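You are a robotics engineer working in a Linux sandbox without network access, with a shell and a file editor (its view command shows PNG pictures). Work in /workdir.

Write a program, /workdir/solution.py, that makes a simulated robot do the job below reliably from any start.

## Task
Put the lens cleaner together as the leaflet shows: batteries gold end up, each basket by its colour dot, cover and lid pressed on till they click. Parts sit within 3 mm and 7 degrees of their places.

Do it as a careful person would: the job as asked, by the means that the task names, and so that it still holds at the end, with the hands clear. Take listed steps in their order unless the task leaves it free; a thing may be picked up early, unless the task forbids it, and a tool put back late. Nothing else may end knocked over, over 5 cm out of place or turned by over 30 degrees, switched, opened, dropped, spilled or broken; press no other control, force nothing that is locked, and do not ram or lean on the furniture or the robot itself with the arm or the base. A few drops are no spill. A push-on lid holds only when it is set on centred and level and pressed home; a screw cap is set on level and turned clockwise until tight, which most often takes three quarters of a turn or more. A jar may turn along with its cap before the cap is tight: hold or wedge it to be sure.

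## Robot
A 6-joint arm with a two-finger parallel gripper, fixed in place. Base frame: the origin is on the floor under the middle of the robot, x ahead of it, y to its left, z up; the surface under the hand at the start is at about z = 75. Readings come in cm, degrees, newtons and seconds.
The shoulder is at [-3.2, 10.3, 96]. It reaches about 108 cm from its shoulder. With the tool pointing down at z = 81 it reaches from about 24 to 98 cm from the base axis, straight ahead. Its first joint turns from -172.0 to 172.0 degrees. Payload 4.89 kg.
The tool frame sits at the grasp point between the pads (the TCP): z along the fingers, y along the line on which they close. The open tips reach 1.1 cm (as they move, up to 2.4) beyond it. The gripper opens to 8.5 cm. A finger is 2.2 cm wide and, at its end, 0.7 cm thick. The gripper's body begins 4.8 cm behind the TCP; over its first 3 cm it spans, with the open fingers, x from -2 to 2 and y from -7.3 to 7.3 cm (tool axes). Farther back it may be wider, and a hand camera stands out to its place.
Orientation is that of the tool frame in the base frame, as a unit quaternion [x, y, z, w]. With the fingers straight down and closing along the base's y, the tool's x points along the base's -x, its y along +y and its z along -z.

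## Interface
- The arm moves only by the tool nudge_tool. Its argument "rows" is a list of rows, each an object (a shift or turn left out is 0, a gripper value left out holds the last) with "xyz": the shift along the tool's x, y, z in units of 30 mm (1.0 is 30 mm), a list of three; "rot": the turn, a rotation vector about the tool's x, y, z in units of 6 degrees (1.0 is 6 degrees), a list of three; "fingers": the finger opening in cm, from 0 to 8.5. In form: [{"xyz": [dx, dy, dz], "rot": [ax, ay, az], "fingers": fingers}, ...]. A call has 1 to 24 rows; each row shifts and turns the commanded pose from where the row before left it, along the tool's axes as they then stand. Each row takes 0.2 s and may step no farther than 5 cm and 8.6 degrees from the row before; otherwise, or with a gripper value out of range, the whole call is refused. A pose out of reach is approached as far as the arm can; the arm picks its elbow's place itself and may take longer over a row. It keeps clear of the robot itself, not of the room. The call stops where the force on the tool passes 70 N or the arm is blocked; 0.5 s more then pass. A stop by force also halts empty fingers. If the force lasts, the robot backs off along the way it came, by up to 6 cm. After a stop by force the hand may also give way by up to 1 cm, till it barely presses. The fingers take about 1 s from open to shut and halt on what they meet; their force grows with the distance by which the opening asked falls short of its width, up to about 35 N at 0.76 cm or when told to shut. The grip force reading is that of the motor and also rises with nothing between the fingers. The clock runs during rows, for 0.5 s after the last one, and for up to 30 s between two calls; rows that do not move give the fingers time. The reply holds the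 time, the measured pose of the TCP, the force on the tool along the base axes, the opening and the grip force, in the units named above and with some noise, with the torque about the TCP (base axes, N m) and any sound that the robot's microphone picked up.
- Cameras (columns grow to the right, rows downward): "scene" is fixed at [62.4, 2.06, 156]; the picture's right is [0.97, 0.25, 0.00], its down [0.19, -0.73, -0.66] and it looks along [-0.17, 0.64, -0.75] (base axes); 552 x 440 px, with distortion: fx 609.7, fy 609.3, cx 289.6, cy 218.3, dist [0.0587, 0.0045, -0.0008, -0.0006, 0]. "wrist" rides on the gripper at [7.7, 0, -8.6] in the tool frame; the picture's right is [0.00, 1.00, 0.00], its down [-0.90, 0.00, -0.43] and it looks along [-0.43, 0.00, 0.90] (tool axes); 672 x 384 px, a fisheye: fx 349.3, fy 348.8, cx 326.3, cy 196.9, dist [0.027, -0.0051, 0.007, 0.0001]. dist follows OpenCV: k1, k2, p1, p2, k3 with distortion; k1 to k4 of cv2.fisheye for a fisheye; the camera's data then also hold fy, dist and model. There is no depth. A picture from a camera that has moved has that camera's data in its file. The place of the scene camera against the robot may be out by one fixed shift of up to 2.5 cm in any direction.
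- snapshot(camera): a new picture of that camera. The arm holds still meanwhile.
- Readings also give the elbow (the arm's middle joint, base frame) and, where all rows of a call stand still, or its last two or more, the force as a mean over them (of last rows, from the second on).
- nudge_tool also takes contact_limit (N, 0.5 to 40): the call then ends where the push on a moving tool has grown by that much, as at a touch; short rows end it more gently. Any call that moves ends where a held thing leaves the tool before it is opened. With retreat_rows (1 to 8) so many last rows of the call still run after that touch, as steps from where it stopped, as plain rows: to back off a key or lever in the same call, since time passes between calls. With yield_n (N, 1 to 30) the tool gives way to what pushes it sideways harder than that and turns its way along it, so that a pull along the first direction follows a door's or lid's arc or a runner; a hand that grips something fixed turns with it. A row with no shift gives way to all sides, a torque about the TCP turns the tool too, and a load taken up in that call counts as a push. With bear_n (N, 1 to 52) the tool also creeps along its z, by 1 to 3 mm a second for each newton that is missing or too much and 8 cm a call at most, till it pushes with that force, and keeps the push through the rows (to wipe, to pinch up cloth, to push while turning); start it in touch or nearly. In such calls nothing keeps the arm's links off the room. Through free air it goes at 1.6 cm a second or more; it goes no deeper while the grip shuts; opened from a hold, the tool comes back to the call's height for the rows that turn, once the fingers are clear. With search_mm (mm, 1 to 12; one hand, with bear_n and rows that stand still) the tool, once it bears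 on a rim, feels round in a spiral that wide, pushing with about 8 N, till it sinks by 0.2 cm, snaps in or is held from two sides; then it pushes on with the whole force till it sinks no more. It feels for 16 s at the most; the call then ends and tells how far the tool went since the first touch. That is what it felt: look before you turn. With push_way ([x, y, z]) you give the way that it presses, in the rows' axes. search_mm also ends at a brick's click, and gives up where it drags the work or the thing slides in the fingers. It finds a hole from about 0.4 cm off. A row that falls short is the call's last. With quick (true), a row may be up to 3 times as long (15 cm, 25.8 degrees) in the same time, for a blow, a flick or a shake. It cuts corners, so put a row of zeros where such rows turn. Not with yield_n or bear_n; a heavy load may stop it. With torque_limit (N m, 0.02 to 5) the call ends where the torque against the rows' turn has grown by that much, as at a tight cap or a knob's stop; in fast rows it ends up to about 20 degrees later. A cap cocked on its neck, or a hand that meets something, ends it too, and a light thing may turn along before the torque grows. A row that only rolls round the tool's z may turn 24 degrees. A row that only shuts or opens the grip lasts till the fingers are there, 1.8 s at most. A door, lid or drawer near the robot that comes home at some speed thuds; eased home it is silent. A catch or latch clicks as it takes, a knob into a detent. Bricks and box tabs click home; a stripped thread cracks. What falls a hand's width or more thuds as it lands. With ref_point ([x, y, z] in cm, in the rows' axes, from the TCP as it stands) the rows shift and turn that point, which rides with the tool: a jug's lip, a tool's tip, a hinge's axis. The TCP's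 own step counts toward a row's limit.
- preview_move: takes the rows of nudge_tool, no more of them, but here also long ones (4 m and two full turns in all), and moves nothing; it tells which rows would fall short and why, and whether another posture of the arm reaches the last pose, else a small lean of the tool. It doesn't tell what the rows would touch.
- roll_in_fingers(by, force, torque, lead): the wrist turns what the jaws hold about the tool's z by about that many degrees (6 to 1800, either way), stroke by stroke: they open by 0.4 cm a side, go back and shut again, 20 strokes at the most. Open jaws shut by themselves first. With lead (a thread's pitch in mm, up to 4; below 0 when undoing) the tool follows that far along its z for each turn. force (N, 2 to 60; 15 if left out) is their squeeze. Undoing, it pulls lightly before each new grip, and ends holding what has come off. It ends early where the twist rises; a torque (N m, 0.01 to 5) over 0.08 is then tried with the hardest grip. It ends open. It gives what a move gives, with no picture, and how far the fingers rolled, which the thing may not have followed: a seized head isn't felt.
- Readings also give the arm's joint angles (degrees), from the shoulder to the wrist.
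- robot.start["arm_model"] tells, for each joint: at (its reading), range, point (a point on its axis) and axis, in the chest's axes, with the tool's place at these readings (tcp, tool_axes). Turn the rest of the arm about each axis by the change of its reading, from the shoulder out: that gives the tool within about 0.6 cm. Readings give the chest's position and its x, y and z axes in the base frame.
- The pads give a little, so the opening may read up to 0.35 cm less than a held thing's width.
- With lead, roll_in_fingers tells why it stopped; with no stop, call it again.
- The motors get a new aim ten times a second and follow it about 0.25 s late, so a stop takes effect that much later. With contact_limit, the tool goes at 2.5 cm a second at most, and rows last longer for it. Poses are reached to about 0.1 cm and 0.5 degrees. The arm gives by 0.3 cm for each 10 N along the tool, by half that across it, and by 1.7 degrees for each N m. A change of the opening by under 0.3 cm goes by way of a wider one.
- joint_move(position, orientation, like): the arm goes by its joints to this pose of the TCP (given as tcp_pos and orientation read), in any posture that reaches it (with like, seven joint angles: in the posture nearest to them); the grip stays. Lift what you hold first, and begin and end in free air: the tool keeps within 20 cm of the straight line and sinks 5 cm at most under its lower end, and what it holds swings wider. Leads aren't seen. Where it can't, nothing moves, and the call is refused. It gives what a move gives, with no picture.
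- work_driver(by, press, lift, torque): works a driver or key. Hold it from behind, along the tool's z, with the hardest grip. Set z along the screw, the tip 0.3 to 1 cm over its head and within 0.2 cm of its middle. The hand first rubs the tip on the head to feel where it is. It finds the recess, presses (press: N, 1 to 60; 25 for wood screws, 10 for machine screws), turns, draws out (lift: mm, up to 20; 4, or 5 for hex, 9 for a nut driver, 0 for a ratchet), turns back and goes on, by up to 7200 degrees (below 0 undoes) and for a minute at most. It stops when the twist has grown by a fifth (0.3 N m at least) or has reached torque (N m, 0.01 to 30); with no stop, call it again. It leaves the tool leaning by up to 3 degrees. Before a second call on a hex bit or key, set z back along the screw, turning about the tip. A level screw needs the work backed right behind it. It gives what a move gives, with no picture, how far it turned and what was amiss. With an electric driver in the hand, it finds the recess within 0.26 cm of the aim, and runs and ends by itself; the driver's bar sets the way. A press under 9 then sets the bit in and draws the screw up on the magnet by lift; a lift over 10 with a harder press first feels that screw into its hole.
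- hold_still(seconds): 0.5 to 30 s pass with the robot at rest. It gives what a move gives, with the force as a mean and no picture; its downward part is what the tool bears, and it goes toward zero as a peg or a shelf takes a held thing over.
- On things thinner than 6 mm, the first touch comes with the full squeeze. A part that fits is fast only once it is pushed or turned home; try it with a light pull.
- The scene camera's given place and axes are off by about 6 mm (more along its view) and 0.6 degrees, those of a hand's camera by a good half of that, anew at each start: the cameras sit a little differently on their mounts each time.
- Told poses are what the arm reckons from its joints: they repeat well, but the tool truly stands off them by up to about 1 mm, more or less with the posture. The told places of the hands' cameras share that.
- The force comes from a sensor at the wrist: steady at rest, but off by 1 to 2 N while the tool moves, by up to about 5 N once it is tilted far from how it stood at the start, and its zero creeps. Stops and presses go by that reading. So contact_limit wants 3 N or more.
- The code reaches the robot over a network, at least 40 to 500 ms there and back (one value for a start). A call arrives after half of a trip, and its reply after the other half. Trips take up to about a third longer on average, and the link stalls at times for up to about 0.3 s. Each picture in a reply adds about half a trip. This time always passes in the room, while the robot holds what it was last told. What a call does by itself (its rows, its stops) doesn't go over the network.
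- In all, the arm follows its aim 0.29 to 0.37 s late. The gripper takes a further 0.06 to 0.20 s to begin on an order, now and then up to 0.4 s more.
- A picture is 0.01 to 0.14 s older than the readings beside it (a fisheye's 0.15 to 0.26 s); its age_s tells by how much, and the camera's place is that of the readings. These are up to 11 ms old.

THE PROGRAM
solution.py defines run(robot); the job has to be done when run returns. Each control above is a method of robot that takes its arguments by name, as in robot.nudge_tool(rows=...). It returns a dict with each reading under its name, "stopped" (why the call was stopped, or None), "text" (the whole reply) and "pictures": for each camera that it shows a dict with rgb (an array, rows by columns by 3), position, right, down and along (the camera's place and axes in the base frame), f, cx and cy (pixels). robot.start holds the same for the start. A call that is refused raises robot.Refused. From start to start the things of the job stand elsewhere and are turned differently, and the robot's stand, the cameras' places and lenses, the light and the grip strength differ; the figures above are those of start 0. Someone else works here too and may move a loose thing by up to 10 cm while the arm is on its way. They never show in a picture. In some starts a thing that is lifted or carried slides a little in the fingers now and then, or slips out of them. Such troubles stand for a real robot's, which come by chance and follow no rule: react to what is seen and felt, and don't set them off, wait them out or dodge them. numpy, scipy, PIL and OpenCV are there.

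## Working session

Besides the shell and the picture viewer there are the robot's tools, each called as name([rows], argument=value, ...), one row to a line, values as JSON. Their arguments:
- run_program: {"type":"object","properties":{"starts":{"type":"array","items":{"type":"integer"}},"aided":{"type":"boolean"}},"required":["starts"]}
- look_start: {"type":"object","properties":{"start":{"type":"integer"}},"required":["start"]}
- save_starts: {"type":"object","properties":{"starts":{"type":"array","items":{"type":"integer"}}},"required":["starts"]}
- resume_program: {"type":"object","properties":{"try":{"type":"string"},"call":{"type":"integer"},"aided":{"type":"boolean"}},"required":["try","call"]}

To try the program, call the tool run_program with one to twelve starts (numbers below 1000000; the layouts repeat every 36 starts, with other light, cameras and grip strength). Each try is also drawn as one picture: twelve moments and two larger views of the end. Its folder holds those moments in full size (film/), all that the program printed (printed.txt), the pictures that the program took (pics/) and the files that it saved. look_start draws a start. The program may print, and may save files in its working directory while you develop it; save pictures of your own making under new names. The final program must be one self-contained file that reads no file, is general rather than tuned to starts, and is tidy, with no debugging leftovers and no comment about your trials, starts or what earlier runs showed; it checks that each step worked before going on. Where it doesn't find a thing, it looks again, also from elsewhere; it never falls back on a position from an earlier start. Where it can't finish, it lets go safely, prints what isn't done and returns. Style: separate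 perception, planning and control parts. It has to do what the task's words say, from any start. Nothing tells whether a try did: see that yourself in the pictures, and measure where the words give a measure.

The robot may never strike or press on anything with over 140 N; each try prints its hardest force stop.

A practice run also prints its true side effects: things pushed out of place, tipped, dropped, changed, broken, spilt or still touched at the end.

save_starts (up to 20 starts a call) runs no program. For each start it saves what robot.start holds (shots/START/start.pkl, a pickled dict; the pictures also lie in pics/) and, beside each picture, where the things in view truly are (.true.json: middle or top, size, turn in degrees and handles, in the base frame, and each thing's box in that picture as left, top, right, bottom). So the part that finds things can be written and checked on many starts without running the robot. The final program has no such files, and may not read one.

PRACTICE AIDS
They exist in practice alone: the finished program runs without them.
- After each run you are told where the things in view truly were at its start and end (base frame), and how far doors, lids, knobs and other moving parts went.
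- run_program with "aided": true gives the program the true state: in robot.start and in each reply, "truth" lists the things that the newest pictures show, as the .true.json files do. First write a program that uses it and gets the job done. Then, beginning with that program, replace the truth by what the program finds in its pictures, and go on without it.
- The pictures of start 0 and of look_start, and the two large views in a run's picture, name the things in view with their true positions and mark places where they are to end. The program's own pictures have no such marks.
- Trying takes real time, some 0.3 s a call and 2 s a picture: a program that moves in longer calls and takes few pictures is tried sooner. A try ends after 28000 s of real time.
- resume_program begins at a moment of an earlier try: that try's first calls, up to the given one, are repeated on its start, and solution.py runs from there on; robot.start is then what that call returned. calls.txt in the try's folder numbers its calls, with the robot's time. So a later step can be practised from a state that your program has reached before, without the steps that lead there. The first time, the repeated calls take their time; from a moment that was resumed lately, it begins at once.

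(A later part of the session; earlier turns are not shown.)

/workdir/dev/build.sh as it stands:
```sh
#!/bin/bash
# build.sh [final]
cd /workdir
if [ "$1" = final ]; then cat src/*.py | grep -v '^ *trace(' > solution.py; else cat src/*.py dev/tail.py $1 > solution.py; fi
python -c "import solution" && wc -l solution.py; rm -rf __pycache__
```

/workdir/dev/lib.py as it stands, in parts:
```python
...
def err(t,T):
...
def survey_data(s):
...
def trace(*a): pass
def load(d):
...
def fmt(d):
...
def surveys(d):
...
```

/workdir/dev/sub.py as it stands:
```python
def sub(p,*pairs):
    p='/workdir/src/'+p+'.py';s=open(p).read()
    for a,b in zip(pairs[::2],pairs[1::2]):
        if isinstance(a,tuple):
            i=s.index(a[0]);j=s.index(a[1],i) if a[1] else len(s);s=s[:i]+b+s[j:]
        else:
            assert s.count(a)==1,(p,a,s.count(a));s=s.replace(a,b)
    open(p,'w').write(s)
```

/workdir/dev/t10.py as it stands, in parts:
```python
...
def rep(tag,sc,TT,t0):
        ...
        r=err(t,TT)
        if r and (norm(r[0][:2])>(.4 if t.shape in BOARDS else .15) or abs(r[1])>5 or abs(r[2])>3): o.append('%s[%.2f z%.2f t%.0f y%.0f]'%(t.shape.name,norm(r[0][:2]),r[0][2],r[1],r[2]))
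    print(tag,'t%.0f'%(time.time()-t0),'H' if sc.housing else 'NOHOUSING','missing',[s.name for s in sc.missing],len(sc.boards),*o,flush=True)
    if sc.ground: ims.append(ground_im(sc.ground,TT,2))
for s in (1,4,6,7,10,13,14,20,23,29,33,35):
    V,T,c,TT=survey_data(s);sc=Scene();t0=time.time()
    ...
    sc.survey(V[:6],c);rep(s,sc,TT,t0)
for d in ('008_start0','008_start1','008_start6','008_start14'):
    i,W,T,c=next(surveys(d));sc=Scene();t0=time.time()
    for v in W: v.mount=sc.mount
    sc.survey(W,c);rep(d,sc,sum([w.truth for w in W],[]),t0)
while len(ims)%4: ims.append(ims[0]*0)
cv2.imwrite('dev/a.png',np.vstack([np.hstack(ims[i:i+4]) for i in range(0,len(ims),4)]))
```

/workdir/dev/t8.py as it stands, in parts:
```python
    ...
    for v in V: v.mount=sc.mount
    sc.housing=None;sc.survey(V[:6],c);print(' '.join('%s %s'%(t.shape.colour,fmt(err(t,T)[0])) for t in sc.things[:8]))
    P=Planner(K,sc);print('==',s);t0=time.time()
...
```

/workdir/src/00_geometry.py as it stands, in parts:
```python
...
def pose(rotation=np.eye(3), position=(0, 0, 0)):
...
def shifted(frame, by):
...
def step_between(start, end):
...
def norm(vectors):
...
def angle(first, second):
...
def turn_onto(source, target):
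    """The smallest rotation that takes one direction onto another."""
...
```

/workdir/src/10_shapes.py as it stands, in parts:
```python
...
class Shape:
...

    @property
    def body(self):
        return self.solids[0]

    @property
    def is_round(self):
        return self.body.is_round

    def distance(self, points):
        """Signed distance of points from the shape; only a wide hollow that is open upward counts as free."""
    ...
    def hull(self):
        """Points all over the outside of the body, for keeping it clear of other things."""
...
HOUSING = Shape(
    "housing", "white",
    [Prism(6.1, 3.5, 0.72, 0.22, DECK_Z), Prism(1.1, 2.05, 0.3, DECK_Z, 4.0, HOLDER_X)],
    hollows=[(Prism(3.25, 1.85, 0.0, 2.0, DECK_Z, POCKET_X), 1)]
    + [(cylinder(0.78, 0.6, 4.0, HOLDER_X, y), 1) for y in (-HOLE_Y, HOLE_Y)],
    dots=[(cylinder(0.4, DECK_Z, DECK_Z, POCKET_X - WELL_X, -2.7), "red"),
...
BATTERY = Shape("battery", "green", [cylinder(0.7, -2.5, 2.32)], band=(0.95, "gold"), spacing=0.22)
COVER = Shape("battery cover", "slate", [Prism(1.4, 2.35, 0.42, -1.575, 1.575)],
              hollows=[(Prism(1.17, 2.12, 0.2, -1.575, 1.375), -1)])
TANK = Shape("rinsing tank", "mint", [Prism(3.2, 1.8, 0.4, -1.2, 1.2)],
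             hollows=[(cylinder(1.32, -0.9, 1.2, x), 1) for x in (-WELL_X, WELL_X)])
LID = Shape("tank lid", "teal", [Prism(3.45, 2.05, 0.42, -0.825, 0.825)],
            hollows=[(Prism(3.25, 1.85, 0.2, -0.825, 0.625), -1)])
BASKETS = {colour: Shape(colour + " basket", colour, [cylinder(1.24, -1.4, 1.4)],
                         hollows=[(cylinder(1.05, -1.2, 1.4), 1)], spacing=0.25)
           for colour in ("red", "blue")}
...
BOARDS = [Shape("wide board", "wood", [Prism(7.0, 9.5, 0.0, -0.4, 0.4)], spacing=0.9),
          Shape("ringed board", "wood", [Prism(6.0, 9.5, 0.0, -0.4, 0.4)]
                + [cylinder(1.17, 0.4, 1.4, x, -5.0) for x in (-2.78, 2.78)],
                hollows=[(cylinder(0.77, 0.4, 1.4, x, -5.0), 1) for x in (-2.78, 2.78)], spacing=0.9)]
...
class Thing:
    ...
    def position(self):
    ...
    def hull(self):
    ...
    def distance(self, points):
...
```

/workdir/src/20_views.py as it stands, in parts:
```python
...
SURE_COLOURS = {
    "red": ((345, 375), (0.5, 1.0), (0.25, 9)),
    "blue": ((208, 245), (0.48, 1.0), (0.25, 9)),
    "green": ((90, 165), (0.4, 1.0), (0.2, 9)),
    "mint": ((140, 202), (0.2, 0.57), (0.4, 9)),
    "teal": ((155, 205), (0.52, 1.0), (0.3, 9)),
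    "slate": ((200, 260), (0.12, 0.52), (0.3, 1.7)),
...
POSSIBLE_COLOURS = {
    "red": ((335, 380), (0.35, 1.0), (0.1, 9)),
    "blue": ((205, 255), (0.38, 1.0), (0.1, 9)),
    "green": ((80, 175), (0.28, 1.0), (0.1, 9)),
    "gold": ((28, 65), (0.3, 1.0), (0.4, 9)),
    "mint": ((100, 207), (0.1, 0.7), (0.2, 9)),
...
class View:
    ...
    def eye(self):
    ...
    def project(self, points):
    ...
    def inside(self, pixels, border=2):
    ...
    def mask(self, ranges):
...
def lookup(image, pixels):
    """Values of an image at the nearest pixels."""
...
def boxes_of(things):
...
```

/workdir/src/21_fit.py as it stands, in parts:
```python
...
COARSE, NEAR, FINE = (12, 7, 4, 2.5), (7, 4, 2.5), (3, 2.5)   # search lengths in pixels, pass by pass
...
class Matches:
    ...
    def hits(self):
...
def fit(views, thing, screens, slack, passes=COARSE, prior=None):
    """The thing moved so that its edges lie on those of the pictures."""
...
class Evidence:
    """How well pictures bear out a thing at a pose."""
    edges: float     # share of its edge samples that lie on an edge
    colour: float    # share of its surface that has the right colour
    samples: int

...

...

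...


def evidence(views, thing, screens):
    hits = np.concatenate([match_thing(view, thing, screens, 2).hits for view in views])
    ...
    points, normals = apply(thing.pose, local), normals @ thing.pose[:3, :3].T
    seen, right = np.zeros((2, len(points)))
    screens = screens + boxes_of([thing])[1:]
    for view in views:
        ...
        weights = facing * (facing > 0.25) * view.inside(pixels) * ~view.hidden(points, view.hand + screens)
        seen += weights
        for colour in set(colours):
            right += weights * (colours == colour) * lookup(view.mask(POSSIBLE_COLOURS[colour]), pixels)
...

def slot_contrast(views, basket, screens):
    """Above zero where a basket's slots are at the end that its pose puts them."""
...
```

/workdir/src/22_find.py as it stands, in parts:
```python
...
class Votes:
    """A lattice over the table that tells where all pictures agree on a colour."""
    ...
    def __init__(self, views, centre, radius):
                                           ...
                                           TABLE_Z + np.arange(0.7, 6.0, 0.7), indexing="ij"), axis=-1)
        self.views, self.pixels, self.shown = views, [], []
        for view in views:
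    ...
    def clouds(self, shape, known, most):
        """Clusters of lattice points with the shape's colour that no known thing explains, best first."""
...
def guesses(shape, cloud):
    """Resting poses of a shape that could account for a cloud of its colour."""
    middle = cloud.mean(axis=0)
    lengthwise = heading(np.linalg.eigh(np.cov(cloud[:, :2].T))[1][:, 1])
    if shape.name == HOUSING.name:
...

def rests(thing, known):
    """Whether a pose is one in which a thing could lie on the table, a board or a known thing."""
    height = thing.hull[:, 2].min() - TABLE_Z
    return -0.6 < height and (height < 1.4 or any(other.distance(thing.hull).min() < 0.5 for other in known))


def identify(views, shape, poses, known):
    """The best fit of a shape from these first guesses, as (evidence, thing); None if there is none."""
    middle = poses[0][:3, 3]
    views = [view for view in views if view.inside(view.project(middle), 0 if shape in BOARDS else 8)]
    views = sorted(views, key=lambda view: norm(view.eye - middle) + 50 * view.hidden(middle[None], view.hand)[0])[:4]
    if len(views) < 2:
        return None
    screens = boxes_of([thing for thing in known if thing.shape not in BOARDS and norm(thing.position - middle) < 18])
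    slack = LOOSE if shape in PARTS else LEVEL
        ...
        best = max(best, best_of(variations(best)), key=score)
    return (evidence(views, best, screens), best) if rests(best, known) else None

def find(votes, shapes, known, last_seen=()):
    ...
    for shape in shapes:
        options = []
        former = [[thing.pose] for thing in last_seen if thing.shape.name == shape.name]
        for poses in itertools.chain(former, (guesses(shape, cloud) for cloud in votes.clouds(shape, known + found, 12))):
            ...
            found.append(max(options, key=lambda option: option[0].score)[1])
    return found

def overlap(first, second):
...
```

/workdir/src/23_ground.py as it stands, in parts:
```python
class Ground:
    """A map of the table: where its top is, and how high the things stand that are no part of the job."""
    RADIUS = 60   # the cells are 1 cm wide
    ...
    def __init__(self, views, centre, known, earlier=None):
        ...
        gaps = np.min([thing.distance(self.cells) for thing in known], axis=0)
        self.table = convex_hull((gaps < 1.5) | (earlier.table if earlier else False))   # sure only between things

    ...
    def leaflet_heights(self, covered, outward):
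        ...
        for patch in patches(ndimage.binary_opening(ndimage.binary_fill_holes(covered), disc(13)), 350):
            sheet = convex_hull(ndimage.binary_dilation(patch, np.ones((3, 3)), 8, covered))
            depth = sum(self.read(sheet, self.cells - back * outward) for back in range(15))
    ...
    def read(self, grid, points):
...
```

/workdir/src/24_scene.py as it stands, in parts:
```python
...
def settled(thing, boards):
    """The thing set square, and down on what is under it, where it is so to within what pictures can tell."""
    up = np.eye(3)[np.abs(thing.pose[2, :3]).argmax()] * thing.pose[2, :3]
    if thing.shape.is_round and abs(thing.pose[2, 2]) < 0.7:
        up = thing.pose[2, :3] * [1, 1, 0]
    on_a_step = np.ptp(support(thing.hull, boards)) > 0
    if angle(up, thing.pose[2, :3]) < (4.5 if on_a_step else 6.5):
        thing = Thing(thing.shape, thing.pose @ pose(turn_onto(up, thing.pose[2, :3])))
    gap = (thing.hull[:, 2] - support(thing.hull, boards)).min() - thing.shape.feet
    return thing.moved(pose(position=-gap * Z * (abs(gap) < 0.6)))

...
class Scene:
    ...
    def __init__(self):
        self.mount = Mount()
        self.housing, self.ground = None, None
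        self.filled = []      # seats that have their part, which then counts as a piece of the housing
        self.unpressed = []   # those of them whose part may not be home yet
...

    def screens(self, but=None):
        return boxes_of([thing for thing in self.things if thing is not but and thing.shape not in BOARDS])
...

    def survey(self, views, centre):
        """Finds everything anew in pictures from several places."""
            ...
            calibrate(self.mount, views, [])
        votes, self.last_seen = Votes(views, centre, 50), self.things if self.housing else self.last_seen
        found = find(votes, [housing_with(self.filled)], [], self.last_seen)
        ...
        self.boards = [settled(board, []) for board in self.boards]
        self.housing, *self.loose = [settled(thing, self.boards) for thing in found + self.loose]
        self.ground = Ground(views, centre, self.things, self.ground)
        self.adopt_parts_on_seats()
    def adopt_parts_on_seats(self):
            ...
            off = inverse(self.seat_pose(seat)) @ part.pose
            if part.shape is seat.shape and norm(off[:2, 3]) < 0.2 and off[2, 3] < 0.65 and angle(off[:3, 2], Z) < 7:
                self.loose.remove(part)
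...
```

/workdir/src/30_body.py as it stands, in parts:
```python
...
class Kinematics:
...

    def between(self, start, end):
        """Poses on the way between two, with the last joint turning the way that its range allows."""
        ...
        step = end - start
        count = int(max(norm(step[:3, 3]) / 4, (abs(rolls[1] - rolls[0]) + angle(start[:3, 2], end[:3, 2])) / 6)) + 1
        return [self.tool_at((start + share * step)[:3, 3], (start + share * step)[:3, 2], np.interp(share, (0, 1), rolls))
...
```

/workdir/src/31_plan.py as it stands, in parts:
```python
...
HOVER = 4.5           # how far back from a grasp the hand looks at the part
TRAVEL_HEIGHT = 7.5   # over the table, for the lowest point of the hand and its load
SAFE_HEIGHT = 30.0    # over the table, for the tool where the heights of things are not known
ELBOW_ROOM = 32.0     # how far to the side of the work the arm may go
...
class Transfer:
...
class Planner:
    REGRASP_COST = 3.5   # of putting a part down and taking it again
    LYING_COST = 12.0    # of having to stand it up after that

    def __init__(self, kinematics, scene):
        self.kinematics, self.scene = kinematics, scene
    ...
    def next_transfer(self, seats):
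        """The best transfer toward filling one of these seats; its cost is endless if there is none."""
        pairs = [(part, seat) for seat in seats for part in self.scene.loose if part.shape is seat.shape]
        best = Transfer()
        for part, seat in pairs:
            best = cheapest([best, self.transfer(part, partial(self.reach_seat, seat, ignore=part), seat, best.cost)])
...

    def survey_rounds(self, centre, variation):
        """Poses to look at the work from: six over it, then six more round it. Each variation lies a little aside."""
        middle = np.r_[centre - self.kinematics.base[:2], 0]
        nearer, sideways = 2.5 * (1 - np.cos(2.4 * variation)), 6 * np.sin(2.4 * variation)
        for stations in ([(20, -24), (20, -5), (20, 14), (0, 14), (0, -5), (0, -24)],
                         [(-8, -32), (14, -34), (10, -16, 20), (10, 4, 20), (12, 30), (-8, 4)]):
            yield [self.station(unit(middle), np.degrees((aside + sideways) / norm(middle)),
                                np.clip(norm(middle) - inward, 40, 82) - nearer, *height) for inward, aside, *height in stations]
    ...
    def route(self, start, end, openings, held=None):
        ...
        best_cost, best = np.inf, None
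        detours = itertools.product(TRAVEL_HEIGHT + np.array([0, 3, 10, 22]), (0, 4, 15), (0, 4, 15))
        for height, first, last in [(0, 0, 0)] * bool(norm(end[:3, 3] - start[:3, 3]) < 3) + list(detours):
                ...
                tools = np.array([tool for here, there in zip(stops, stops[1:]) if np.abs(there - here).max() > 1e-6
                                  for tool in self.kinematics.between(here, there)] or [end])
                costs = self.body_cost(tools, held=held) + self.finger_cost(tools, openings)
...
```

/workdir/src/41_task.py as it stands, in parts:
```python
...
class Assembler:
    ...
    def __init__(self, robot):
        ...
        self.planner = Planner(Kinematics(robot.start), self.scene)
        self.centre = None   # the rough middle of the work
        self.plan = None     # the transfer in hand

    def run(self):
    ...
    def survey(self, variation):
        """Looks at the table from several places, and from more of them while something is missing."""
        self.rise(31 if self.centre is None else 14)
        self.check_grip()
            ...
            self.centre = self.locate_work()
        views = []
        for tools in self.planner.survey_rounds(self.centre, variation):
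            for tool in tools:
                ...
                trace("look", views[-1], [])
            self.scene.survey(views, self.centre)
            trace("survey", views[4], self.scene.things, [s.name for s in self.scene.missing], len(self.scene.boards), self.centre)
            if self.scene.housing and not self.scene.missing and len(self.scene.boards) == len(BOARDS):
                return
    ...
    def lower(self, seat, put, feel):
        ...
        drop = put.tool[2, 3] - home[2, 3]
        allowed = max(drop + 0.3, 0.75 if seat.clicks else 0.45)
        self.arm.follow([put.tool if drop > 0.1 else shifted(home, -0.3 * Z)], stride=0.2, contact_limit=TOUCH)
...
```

```bash
cd /workdir && python - <<'EOF'
exec(open('dev/sub.py').read())
sub('22_find',"return -0.6 < height and","return -1.3 < height and",
"    middle = cloud.mean(axis=0)\n    lengthwise","    cloud = cloud[cloud[:, 2] < np.percentile(cloud[:, 2], 5) + 2.5]\n    middle = cloud.mean(axis=0)\n    lengthwise")
EOF
cat > dev/t11.py <<'EOF'
from lib import *
def cases():
    for s in (1,7,13,20,29,33,35):
        V,T,c,TT=survey_data(s);yield 'S%d'%s,V[:6],T,c,TT
    for f in sorted(glob.glob('runs/009_*')+glob.glob('runs/010_*')):
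        i,W,T,c=next(surveys(f[5:]));yield f[5:],W,T,c,sum([w.truth for w in W],[])
R=[]
for k,(tag,W,T,c,TT) in enumerate(cases()):
    if k%2!=int(sys.argv[1]): continue
    vo=Votes(W,c,50)
    for sh in (HOUSING,LID,TANK,COVER,*BASKETS.values(),BATTERY):
        known=[t for t in T if t.shape.name!=sh.name and t.shape not in BOARDS and (sh not in (LID,TANK) or t.shape.name=='housing')]*(sh is not HOUSING)
        for cl in vo.clouds(sh,known,12):
            o=identify(W,sh,guesses(sh,cl),known)
            if not o or o[0].score<.45: continue
            e,t=o;r=err(t,TT)
            save=dict(POSSIBLE_COLOURS);POSSIBLE_COLOURS.update(SURE_COLOURS);sure=evidence(W,t,boxes_of(known)).colour;POSSIBLE_COLOURS.update(save)
            R.append((sh.name,tag,r is not None and norm(r[0])<1,round(e.score,2),round(e.colour,2),round(sure,2),e.samples,len(cl),round(norm(t.position[:2]-c)),round(np.degrees(np.arccos(np.abs(t.pose[2,:3]).max()))),round(t.hull[:,2].min()-75,1),r and round(norm(r[0]),1)))
pickle.dump(R,open('dev/R%s.pkl'%sys.argv[1],'wb'))
EOF
(python dev/t11.py 0 & python dev/t11.py 1; wait); cat > dev/t12.py <<'EOF'
from lib import *
R=sum([pickle.load(open(f'dev/R{k}.pkl','rb')) for k in (0,1)],[])
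for n in dict.fromkeys(r[0] for r in R):
    A=np.array([r[3:11] for r in R if r[0]==n and r[2]],float)
    print(n,len(A),'min',A.min(0),'med',np.median(A,0),'max',A.max(0)[5:])
    for r in sorted([r for r in R if r[0]==n and not r[2]],key=lambda r:-r[3])[:6]: print('    ',r[1],*r[3:])
EOF
python dev/t12.py
```

```text
housing 19 min [   0.85    0.97    0.41  703.   1172.      5.      0.      0.  ] med [   0.89    0.98    0.7   911.   1872.     12.      0.      0.1 ] max [40.   1.   0.2]
     010_start27 0.47 0.98 0.21 738 549 43 2 1.1 82.2
     009_start4 0.46 0.9 0.44 614 700 41 1 0.3 34.7
     010_start28 0.46 0.95 0.46 701 1185 46 0 -1.1 39.5
     010_start28 0.46 0.99 0.21 694 427 32 0 1.3 48.6
     009_start6 0.45 1.0 0.49 385 1315 56 0 -0.4 55.2
     009_start6 0.45 1.0 0.49 384 32 56 0 -0.4 55.2
tank lid 20 min [  0.49   0.87   0.67 332.     7.     2.     0.    -0.5 ] med [  0.91    0.955   0.765 397.5   613.     10.      1.      0.7  ] max [26.  45.   0.8]
     010_start28 0.73 0.97 0.21 45 9 58 10 -1.2 55.0
     010_start28 0.72 0.95 0.7 78 43 52 42 0.9 48.5
     S7 0.67 0.91 0.41 100 10 57 24 0.9 54.7
     010_start15 0.66 0.88 0.28 145 30 53 23 1.2 54.5
     010_start28 0.65 0.95 0.11 315 45 15 19 -0.7 15.5
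     009_start10 0.62 0.87 0.57 147 59 47 42 1.4 43.0
rinsing tank 19 min [  0.83   0.82   0.81 246.   649.     6.     0.    -0.3 ] med [  0.87   1.     0.94 570.   707.    13.     1.    -0.1 ] max [25.  12.   0.8]
     S1 0.78 0.99 0.69 32 39 60 13 0.4 65.3
     010_start28 0.75 0.99 0.86 136 285 62 26 1.4 64.3
     010_start21 0.72 0.99 0.85 107 72 70 27 1.1 71.7
     010_start28 0.72 0.98 0.86 148 893 62 26 1.3 64.3
     010_start25 0.71 1.0 0.9 125 209 68 25 0.9 77.3
     010_start28 0.7 0.95 0.85 186 23 63 29 1.0 64.3
battery cover 19 min [  0.71   0.76   0.5  257.   144.     9.     0.    -0.2 ] med [  0.83   0.9    0.67 309.   327.    27.     1.     0.6 ] max [31.  20.   0.7]
     010_start23 0.75 0.8 0.8 39 75 13 7 -0.6 15.7
     009_start10 0.72 0.89 0.33 116 111 47 7 0.4 73.2
     009_start10 0.71 0.87 0.38 122 63 48 8 0.1 73.7
     010_start28 0.67 0.98 0.73 105 536 51 3 0.3 77.1
     010_start15 0.63 0.86 0.54 190 409 50 40 -0.2 80.6
     010_start25 0.62 0.87 0.48 136 218 56 28 -1.1 28.0
red basket 20 min [  0.71   0.95   0.79 187.    29.     7.     0.    -0.4 ] med [  0.785   0.995   0.935 312.5   172.     15.      1.      0.05 ] max [30.  26.   0.9]
blue basket 20 min [  0.55   0.9    0.74 216.     7.     1.     0.    -0.2 ] med [  0.75   0.97   0.92 318.   139.     5.     1.     0.7 ] max [28.  24.   0.9]
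     010_start25 0.65 0.99 0.95 91 87 47 3 -0.4 45.3
     010_start28 0.64 0.99 0.99 91 59 75 35 0.0 68.5
     010_start15 0.55 0.98 0.8 181 129 47 15 -0.9 48.1
     010_start15 0.55 0.98 0.83 173 5 47 14 -0.9 48.1
battery 38 min [  0.75   0.95   0.8  106.     7.     5.     0.    -0.1 ] med [  0.84    0.985   0.975 220.5    27.5    18.5     1.      0.   ] max [47.  23.   0.8]
     010_start28 0.76 0.88 0.88 19 23 51 23 1.9 69.4
     010_start28 0.69 0.8 0.8 12 11 52 14 1.9 70.7
     010_start28 0.54 0.8 0.8 10 44 54 9 0.3 72.7
     010_start15 0.47 0.86 0.69 56 5 56 29 -0.1 65.4
     S1 0.46 0.9 0.63 95 7 57 10 0.1 87.2
     S33 0.46 0.67 0.52 84 12 52 29 1.2 60.4
```

```bash
cd /workdir && cat > dev/slips.py <<'EOF'
from lib import *
for d in sys.argv[1:]:
  for f in sorted(glob.glob(f'/workdir/runs/{d}')):
    LOG,view,things=load(f.split('/')[-1])
    for i,l in enumerate(LOG):
        if l[0]=='plan': plan=l[3];j=i
        if l[0]=='SETBACK' and 'slipped' in l[3][0]:
            N=[m[3][0] for m in LOG[j:i] if m[0]=='nudge'];r=N[-1]
            nx=[m for m in LOG[i:] if m[0]=='survey'];T=[t for t in things(nx[0][2]) if t.shape.name==plan[0]] if nx else []
            T=sorted(T,key=lambda t:norm(t.position-r['tcp_pos']))[:1]
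            print(f[14:],plan[0],'w%.1f t%.0f/%.0f'%tuple(plan[3:6]),'after %.1fs %.0fcm'%(r['time_s']-N[1]['time_s'],norm(np.array(r['tcp_pos'])-N[1]['tcp_pos'])),'lift %.1f'%(r['tcp_pos'][2]-N[1]['tcp_pos'][2]),*['ended %.1f cm off, z %.1f up %.2f'%(norm((t.position-r['tcp_pos'])[:2]),t.position[2],t.pose[2,2]) for t in T])
EOF
python dev/slips.py '00[89]_*' '010_*'
python - <<'EOF'
exec(open('dev/sub.py').read())
sub('21_fit','''    colour: float    # share of its surface that has the right colour
''','''    colour: float    # share of its surface that may have the right colour
    vivid: float     # share that surely has it
''',
('''    @property
    def convincing''','''def evidence'''),'''    @property
    def credit(self):
        """The score, less what it is worth where the thing could be anywhere."""
        return self.score * min(1.0, self.samples / 100) * min(1.0, self.vivid + 0.5)


''',
"    seen, right = np.zeros((2, len(points)))\n","    seen, right = 1.5, np.full(2, 1.2)\n",
("        seen += weights\n","def slot_contrast"),'''        seen += weights.sum()
        for colour in set(colours):
            right += [weights @ ((colours == colour) & lookup(view.mask(ranges[colour]), pixels))
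                      for ranges in (POSSIBLE_COLOURS, SURE_COLOURS)]
    return Evidence(hits.sum() / max(len(hits), 1), *(right / seen), len(hits))


''')
sub('20_views','''    "green": ((90, 165), (0.4, 1.0), (0.2, 9)),
''','''    "green": ((90, 165), (0.4, 1.0), (0.2, 9)),
    "gold": ((28, 65), (0.35, 1.0), (0.4, 9)),
''')
sub('22_find',"        self.views, self.pixels, self.shown = views, [], []","        self.views, self.centre, self.pixels, self.shown = views, centre, [], []",
"def identify(views, shape, poses, known):","def identify(votes, shape, poses, known):",
"as (evidence, thing); None if there is none.","with the credit that it deserves from 0 to 1.",
"views = [view for view in views if view.inside(view.project(middle)","views = [view for view in votes.views if view.inside(view.project(middle)",
'''    if len(views) < 2:
        return None
''','''    if len(views) < 2:
        return None, 0.0
''',
"    return (evidence(views, best, screens), best) if rests(best, known) else None",
'''    astray = max(0.0, norm(best.position[:2] - votes.centre) - 35) * (0.03 if tilt(best) > 8 else 0.01)
    return best, evidence(views, best, screens).credit * rests(best, known) * (1 - astray)''',
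"def rests(thing, known):",'''def nearest_upright(thing):
    """In the thing's frame, the way that would point up if it lay flat."""
    up = thing.pose[2, :3]
    return up * ([1, 1, 0] if thing.shape.is_round and abs(up[2]) < 0.7 else np.eye(3)[np.abs(up).argmax()])


def tilt(thing):
    return angle(nearest_upright(thing), thing.pose[2, :3])


def rests(thing, known):''',
("        options = []\n        former","    return found"),'''        best, best_credit = None, 0.56
        former = [[thing.pose] for thing in last_seen if thing.shape.name == shape.name]
        for poses in itertools.chain(former, (guesses(shape, cloud) for cloud in votes.clouds(shape, known + found, 12))):
            thing, credit = identify(votes, shape, poses, known + found)
            if credit > best_credit and not any(overlap(thing, other) for other in found):
                best, best_credit = thing, credit
            if best_credit > 0.75:
                break
        found += [best] * bool(best)
''')
sub('23_ground',"sheet = convex_hull(ndimage.binary_dilation(patch, np.ones((3, 3)), 8, covered))","sheet = ndimage.binary_dilation(convex_hull(patch), np.ones((3, 3)), 8, covered)",
"(earlier.table if earlier else False))   # sure only between things","(earlier.read(earlier.table, self.cells) if earlier else False))",
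"where its top is, and","where things have shown its top to be, and")
sub('24_scene',("    up = np.eye(3)[np.abs","    gap = ("),'''    on_a_step = np.ptp(support(thing.hull, boards)) > 0
    if tilt(thing) < (4.5 if on_a_step else 6.5):
        thing = Thing(thing.shape, thing.pose @ pose(turn_onto(nearest_upright(thing), thing.pose[2, :3])))
''',"(abs(gap) < 0.6)","(gap < 0.6)",
'''        self.housing, *self.loose = [settled(thing, self.boards) for thing in found + self.loose]
''','''        for thing in found + self.loose:
            refitted = fit(views, settled(thing, self.boards), self.screens(but=thing), (0.5, 0.5, 0.01, 2, 2, 5), NEAR)
            thing.pose = settled(refitted, self.boards).pose
        if len(self.boards) == len(BOARDS):
            self.centre = np.mean([board.position[:2] for board in self.boards], axis=0)
''',
"def survey(self, views, centre):","def survey(self, views):",
"Votes(views, centre, 50)","Votes(views, self.centre, 50)",
"Ground(views, centre,","Ground(views, self.centre,",
"        self.housing, self.ground = None, None\n","        self.centre = None    # the rough middle of the work\n        self.housing, self.ground = None, None\n",
'''    def screens(self''','''    @property
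    def all_found(self):
        return bool(self.housing) and not self.missing and len(self.boards) == len(BOARDS)

    def screens(self''')
sub('30_body',"def between(self, start, end):","def between(self, start, end, spacing):","norm(step[:3, 3]) / 4,","norm(step[:3, 3]) / spacing,")
sub('31_plan',"def survey_rounds(self, centre, variation):","def survey_rounds(self, variation):",
"        middle = np.r_[centre - self.kinematics.base[:2], 0]\n","",
"            yield [self.station(","            middle = np.r_[self.scene.centre - self.kinematics.base[:2], 0]\n            yield [self.station(",
"TRAVEL_HEIGHT = 7.5   # over the table, for the lowest point of the hand and its load\n","TRAVEL_HEIGHTS = (3.0, 4.5, 6.0, 7.5, 10.5, 17.5, 29.5)   # over the table; a load goes as low as it can\n",
"itertools.product(TRAVEL_HEIGHT + np.array([0, 3, 10, 22]), (0, 4, 15), (0, 4, 15))","itertools.product(TRAVEL_HEIGHTS[0 if held else 3:], (0, 4, 15), (0, 4, 15))",
"self.kinematics.between(here, there)]","self.kinematics.between(here, there, 2.5 if held else 4)]",
"        best = Transfer()\n        for part, seat in pairs:","        best = Transfer(self.HIGHEST_COST)\n        for part, seat in pairs:",
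"its cost is endless if there is none","it has no part if there is none",
"    LYING_COST = 12.0    # of having to stand it up after that\n","    LYING_COST = 12.0    # of having to stand it up after that\n    HIGHEST_COST = 150.0\n")
sub('41_task',"        self.centre = None   # the rough middle of the work\n        self.plan = None     #","        self.plan = None   #",
("        self.rise(31 if","        views = []"),'''        self.rise(31 if self.scene.centre is None else 14)
        self.check_grip()
        if self.scene.centre is None:
            self.scene.centre = self.locate_work()
''',"survey_rounds(self.centre, variation)","survey_rounds(variation)","survey(views, self.centre)","survey(views)",
"len(self.scene.boards), self.centre)","len(self.scene.boards), self.scene.centre)",
"if self.scene.housing and not self.scene.missing and len(self.scene.boards) == len(BOARDS):","if self.scene.all_found:",
("        allowed = max(","    @property\n    def clicked"),'''
        def is_in():
            return self.arm.tool[2, 3] - home[2, 3] < max(drop + 0.3, 0.38) or seat.clicks and self.clicked

        self.arm.follow([put.tool if drop > 0.1 else shifted(home, -0.3 * Z)], stride=0.2, contact_limit=TOUCH)
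        self.check_grip()
        trace("lowered", None, None, step_between(home, self.arm.tool), drop)
        if feel and not is_in():
            self.arm.press_down(TOUCH, search_mm=3)
            trace("searched", None, None, step_between(home, self.arm.tool))
        if seat.clicks and is_in():
            self.arm.press_down(PRESS)
            trace("pressed", None, None, step_between(home, self.arm.tool), self.arm.sounds)
        return is_in()

''')
for f in ('dev/t8.py','dev/t10.py'):
    s=open(f).read().replace("sc.survey(V[:6],c)","sc.centre=c;sc.survey(V[:6])").replace("sc.survey(W,c)","sc.centre=c;sc.survey(W)")
    s=s.replace("for d in ('008_start0','008_start1','008_start6','008_start14'):","for d in [f[5:] for f in sorted(glob.glob('runs/009_*')+glob.glob('runs/010_*'))]:").replace("for s in (1,4,6,7,10,13,14,20,23,29,33,35):","for s in (1,7,13,20,29,33,35):").replace("(.4 if t.shape in BOARDS else .15)","(.4 if t.shape in BOARDS else .25)").replace("abs(r[1])>5","abs(r[1])>3").replace("%4","%5").replace("i+4","i+5").replace("len(ims),4","len(ims),5")
    open(f,'w').write(s)
EOF
python dev/t10.py
```

```text
008_start1 rinsing tank w3.6 t16/16 after 3.8s 8cm lift 7.0
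009_start4 red basket w2.5 t0/0 after 4.7s 28cm lift 6.5 ended 14.6 cm off, z 77.3 up 1.00
009_start6 battery w4.9 t0/0 after 6.1s 2cm lift 1.9 ended 0.2 cm off, z 75.6 up 0.03
009_start6 battery w1.4 t23/65 after 4.8s 9cm lift 7.7 ended 5.5 cm off, z 75.7 up -0.04
010_start14 blue basket w2.5 t29/65 after 11.4s 22cm lift 6.6 ended 32.7 cm off, z 76.2 up 0.00
1 t8 H missing [] 2
7 t6 H missing [] 2 tank lid[0.27 z-0.18 t0 y0]
13 t7 H missing [] 2 tank lid[0.27 z0.03 t0 y-1] battery cover[0.30 z-0.07 t-0 y0] red basket[0.28 z0.00 t0 y0] blue basket[0.30 z0.00 t0 y0]
20 t4 H missing [] 2
29 t10 H missing [] 2
33 t6 H missing [] 2
35 t6 H missing [] 2
009_start10 t4 H missing [] 2
009_start14 t3 H missing [] 2
009_start4 t3 H missing [] 2
009_start6 t3 H missing [] 2
010_start14 t3 H missing [] 2
010_start15 t4 H missing [] 2
010_start21 t3 H missing [] 2
010_start23 t3 H missing [] 2
010_start25 t3 H missing [] 2
010_start27 t6 H missing ['battery cover'] 2
010_start28 t3 H missing [] 2 battery[0.25 z0.00 t0 y0]
010_start31 t4 H missing [] 2
```

View /workdir/dev/a.png

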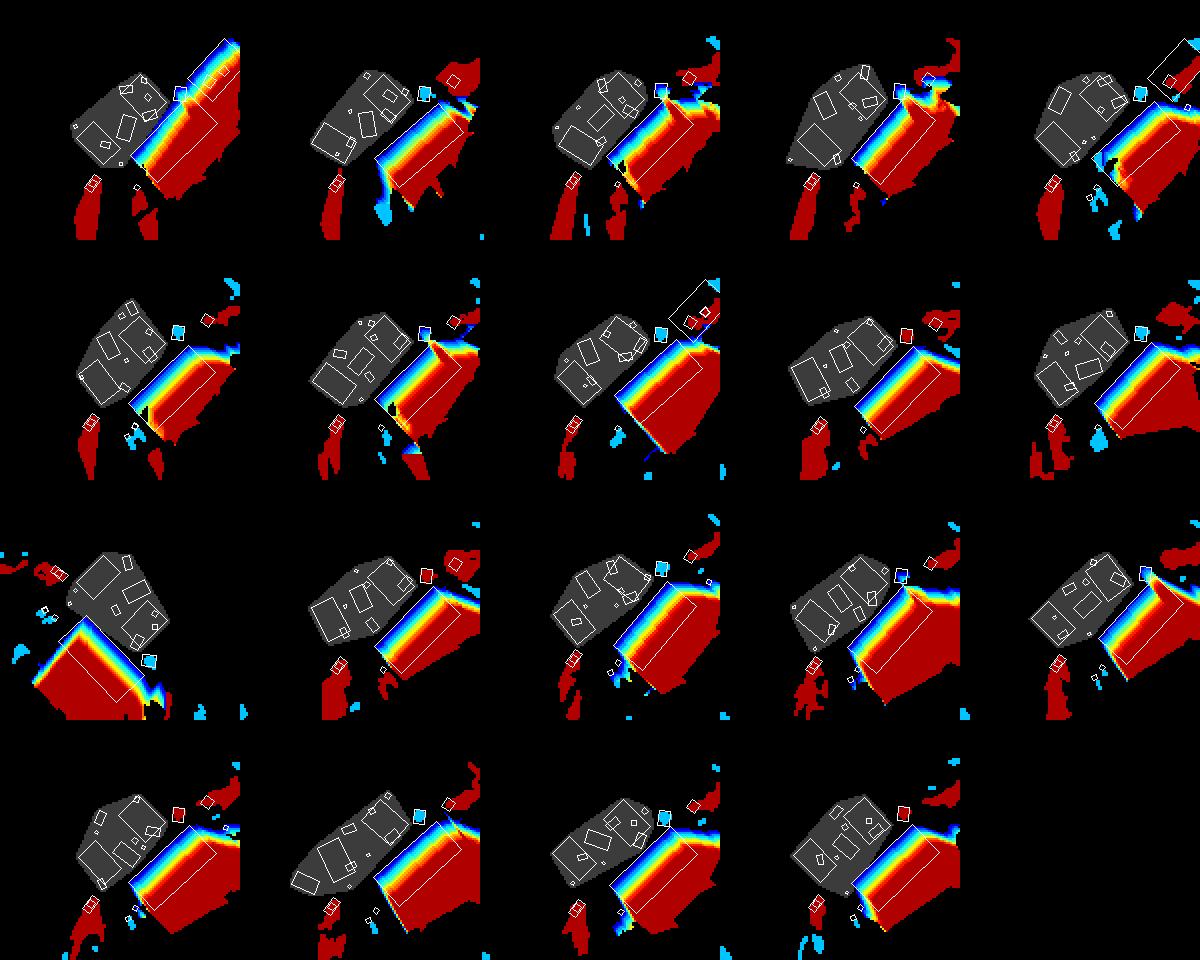

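```bash
cd /workdir && cat > dev/t9.py <<'EOF'
from lib import *
i,W,T,c=next(surveys('010_start27'));TT=sum([w.truth for w in W],[])
vo=Votes(W,c,50);kn=[t for t in T if t.shape not in BOARDS and t.shape is not COVER][:3]
print([t.position for t in T if t.shape is COVER])
for cl in vo.clouds(COVER,kn,16):
    t,cr=identify(vo,COVER,guesses(COVER,cl),kn);print(cl.mean(0).round(),len(cl),'%.2f'%cr,t and fmt(err(t,TT)[0]))
EOF
python dev/t9.py | sed 's/np.float64//g' | cut -c1-260
```

```text
[array([79.181, 45.785, 77.375])]
[79. 46. 78.] 266 0.79 [-0.03 0.10 -0.20]
[ 32. 100.  78.] 403 0.19 [-48.20 55.56 -0.57]
[78.  8. 78.] 514 0.33 [-2.28 -36.66 -1.60]
[74.  9. 79.] 753 0.00 [-3.68 -36.38 -1.36]
[70.  7. 79.] 224 0.11 [-6.18 -38.93 -1.09]
[68. 16. 78.] 585 0.00 [-7.81 -31.15 -1.67]
[ 33. 104.  77.] 118 0.00 [-45.85 60.82 -1.43]
[87. 28. 80.] 98 0.53 [9.12 -18.01 -1.14]
[54. 96. 78.] 273 0.38 [-25.60 50.47 -0.62]
[64. 12. 77.] 245 0.22 [-12.94 -34.23 0.43]
[109.  55.  80.] 52 0.14 [28.08 9.54 1.22]
[104.  59.  79.] 49 0.14 [24.33 14.46 0.62]
[45. 98. 78.] 58 0.21 [-33.44 53.98 0.76]
[ 51. 100.  77.] 106 0.38 [-25.60 50.64 -0.76]
[53. 92. 80.] 80 0.37 [-25.37 47.24 1.07]
[113.  30.  79.] 26 0.22 [33.82 -14.16 1.64]
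```

```bash
cd /workdir && python - <<'EOF'
exec(open('dev/sub.py').read())
sub('22_find',"    return -1.3 < height and (height < 1.4 or any(other.distance(thing.hull).min() < 0.5 for other in known))",
'''    gap = min((other.distance(thing.hull).min() for other in known), default=np.inf)
    sunk = height < -1.3 or gap < -0.8 and thing.shape in (COVER, TANK, LID)
    return not sunk and (height < 1.4 or gap < 0.5)''')
sub('24_scene',"and off[2, 3] < 0.65 and","and -0.4 < off[2, 3] < 0.4 and")
EOF
dev/build.sh
```

```text
1907 solution.py
```

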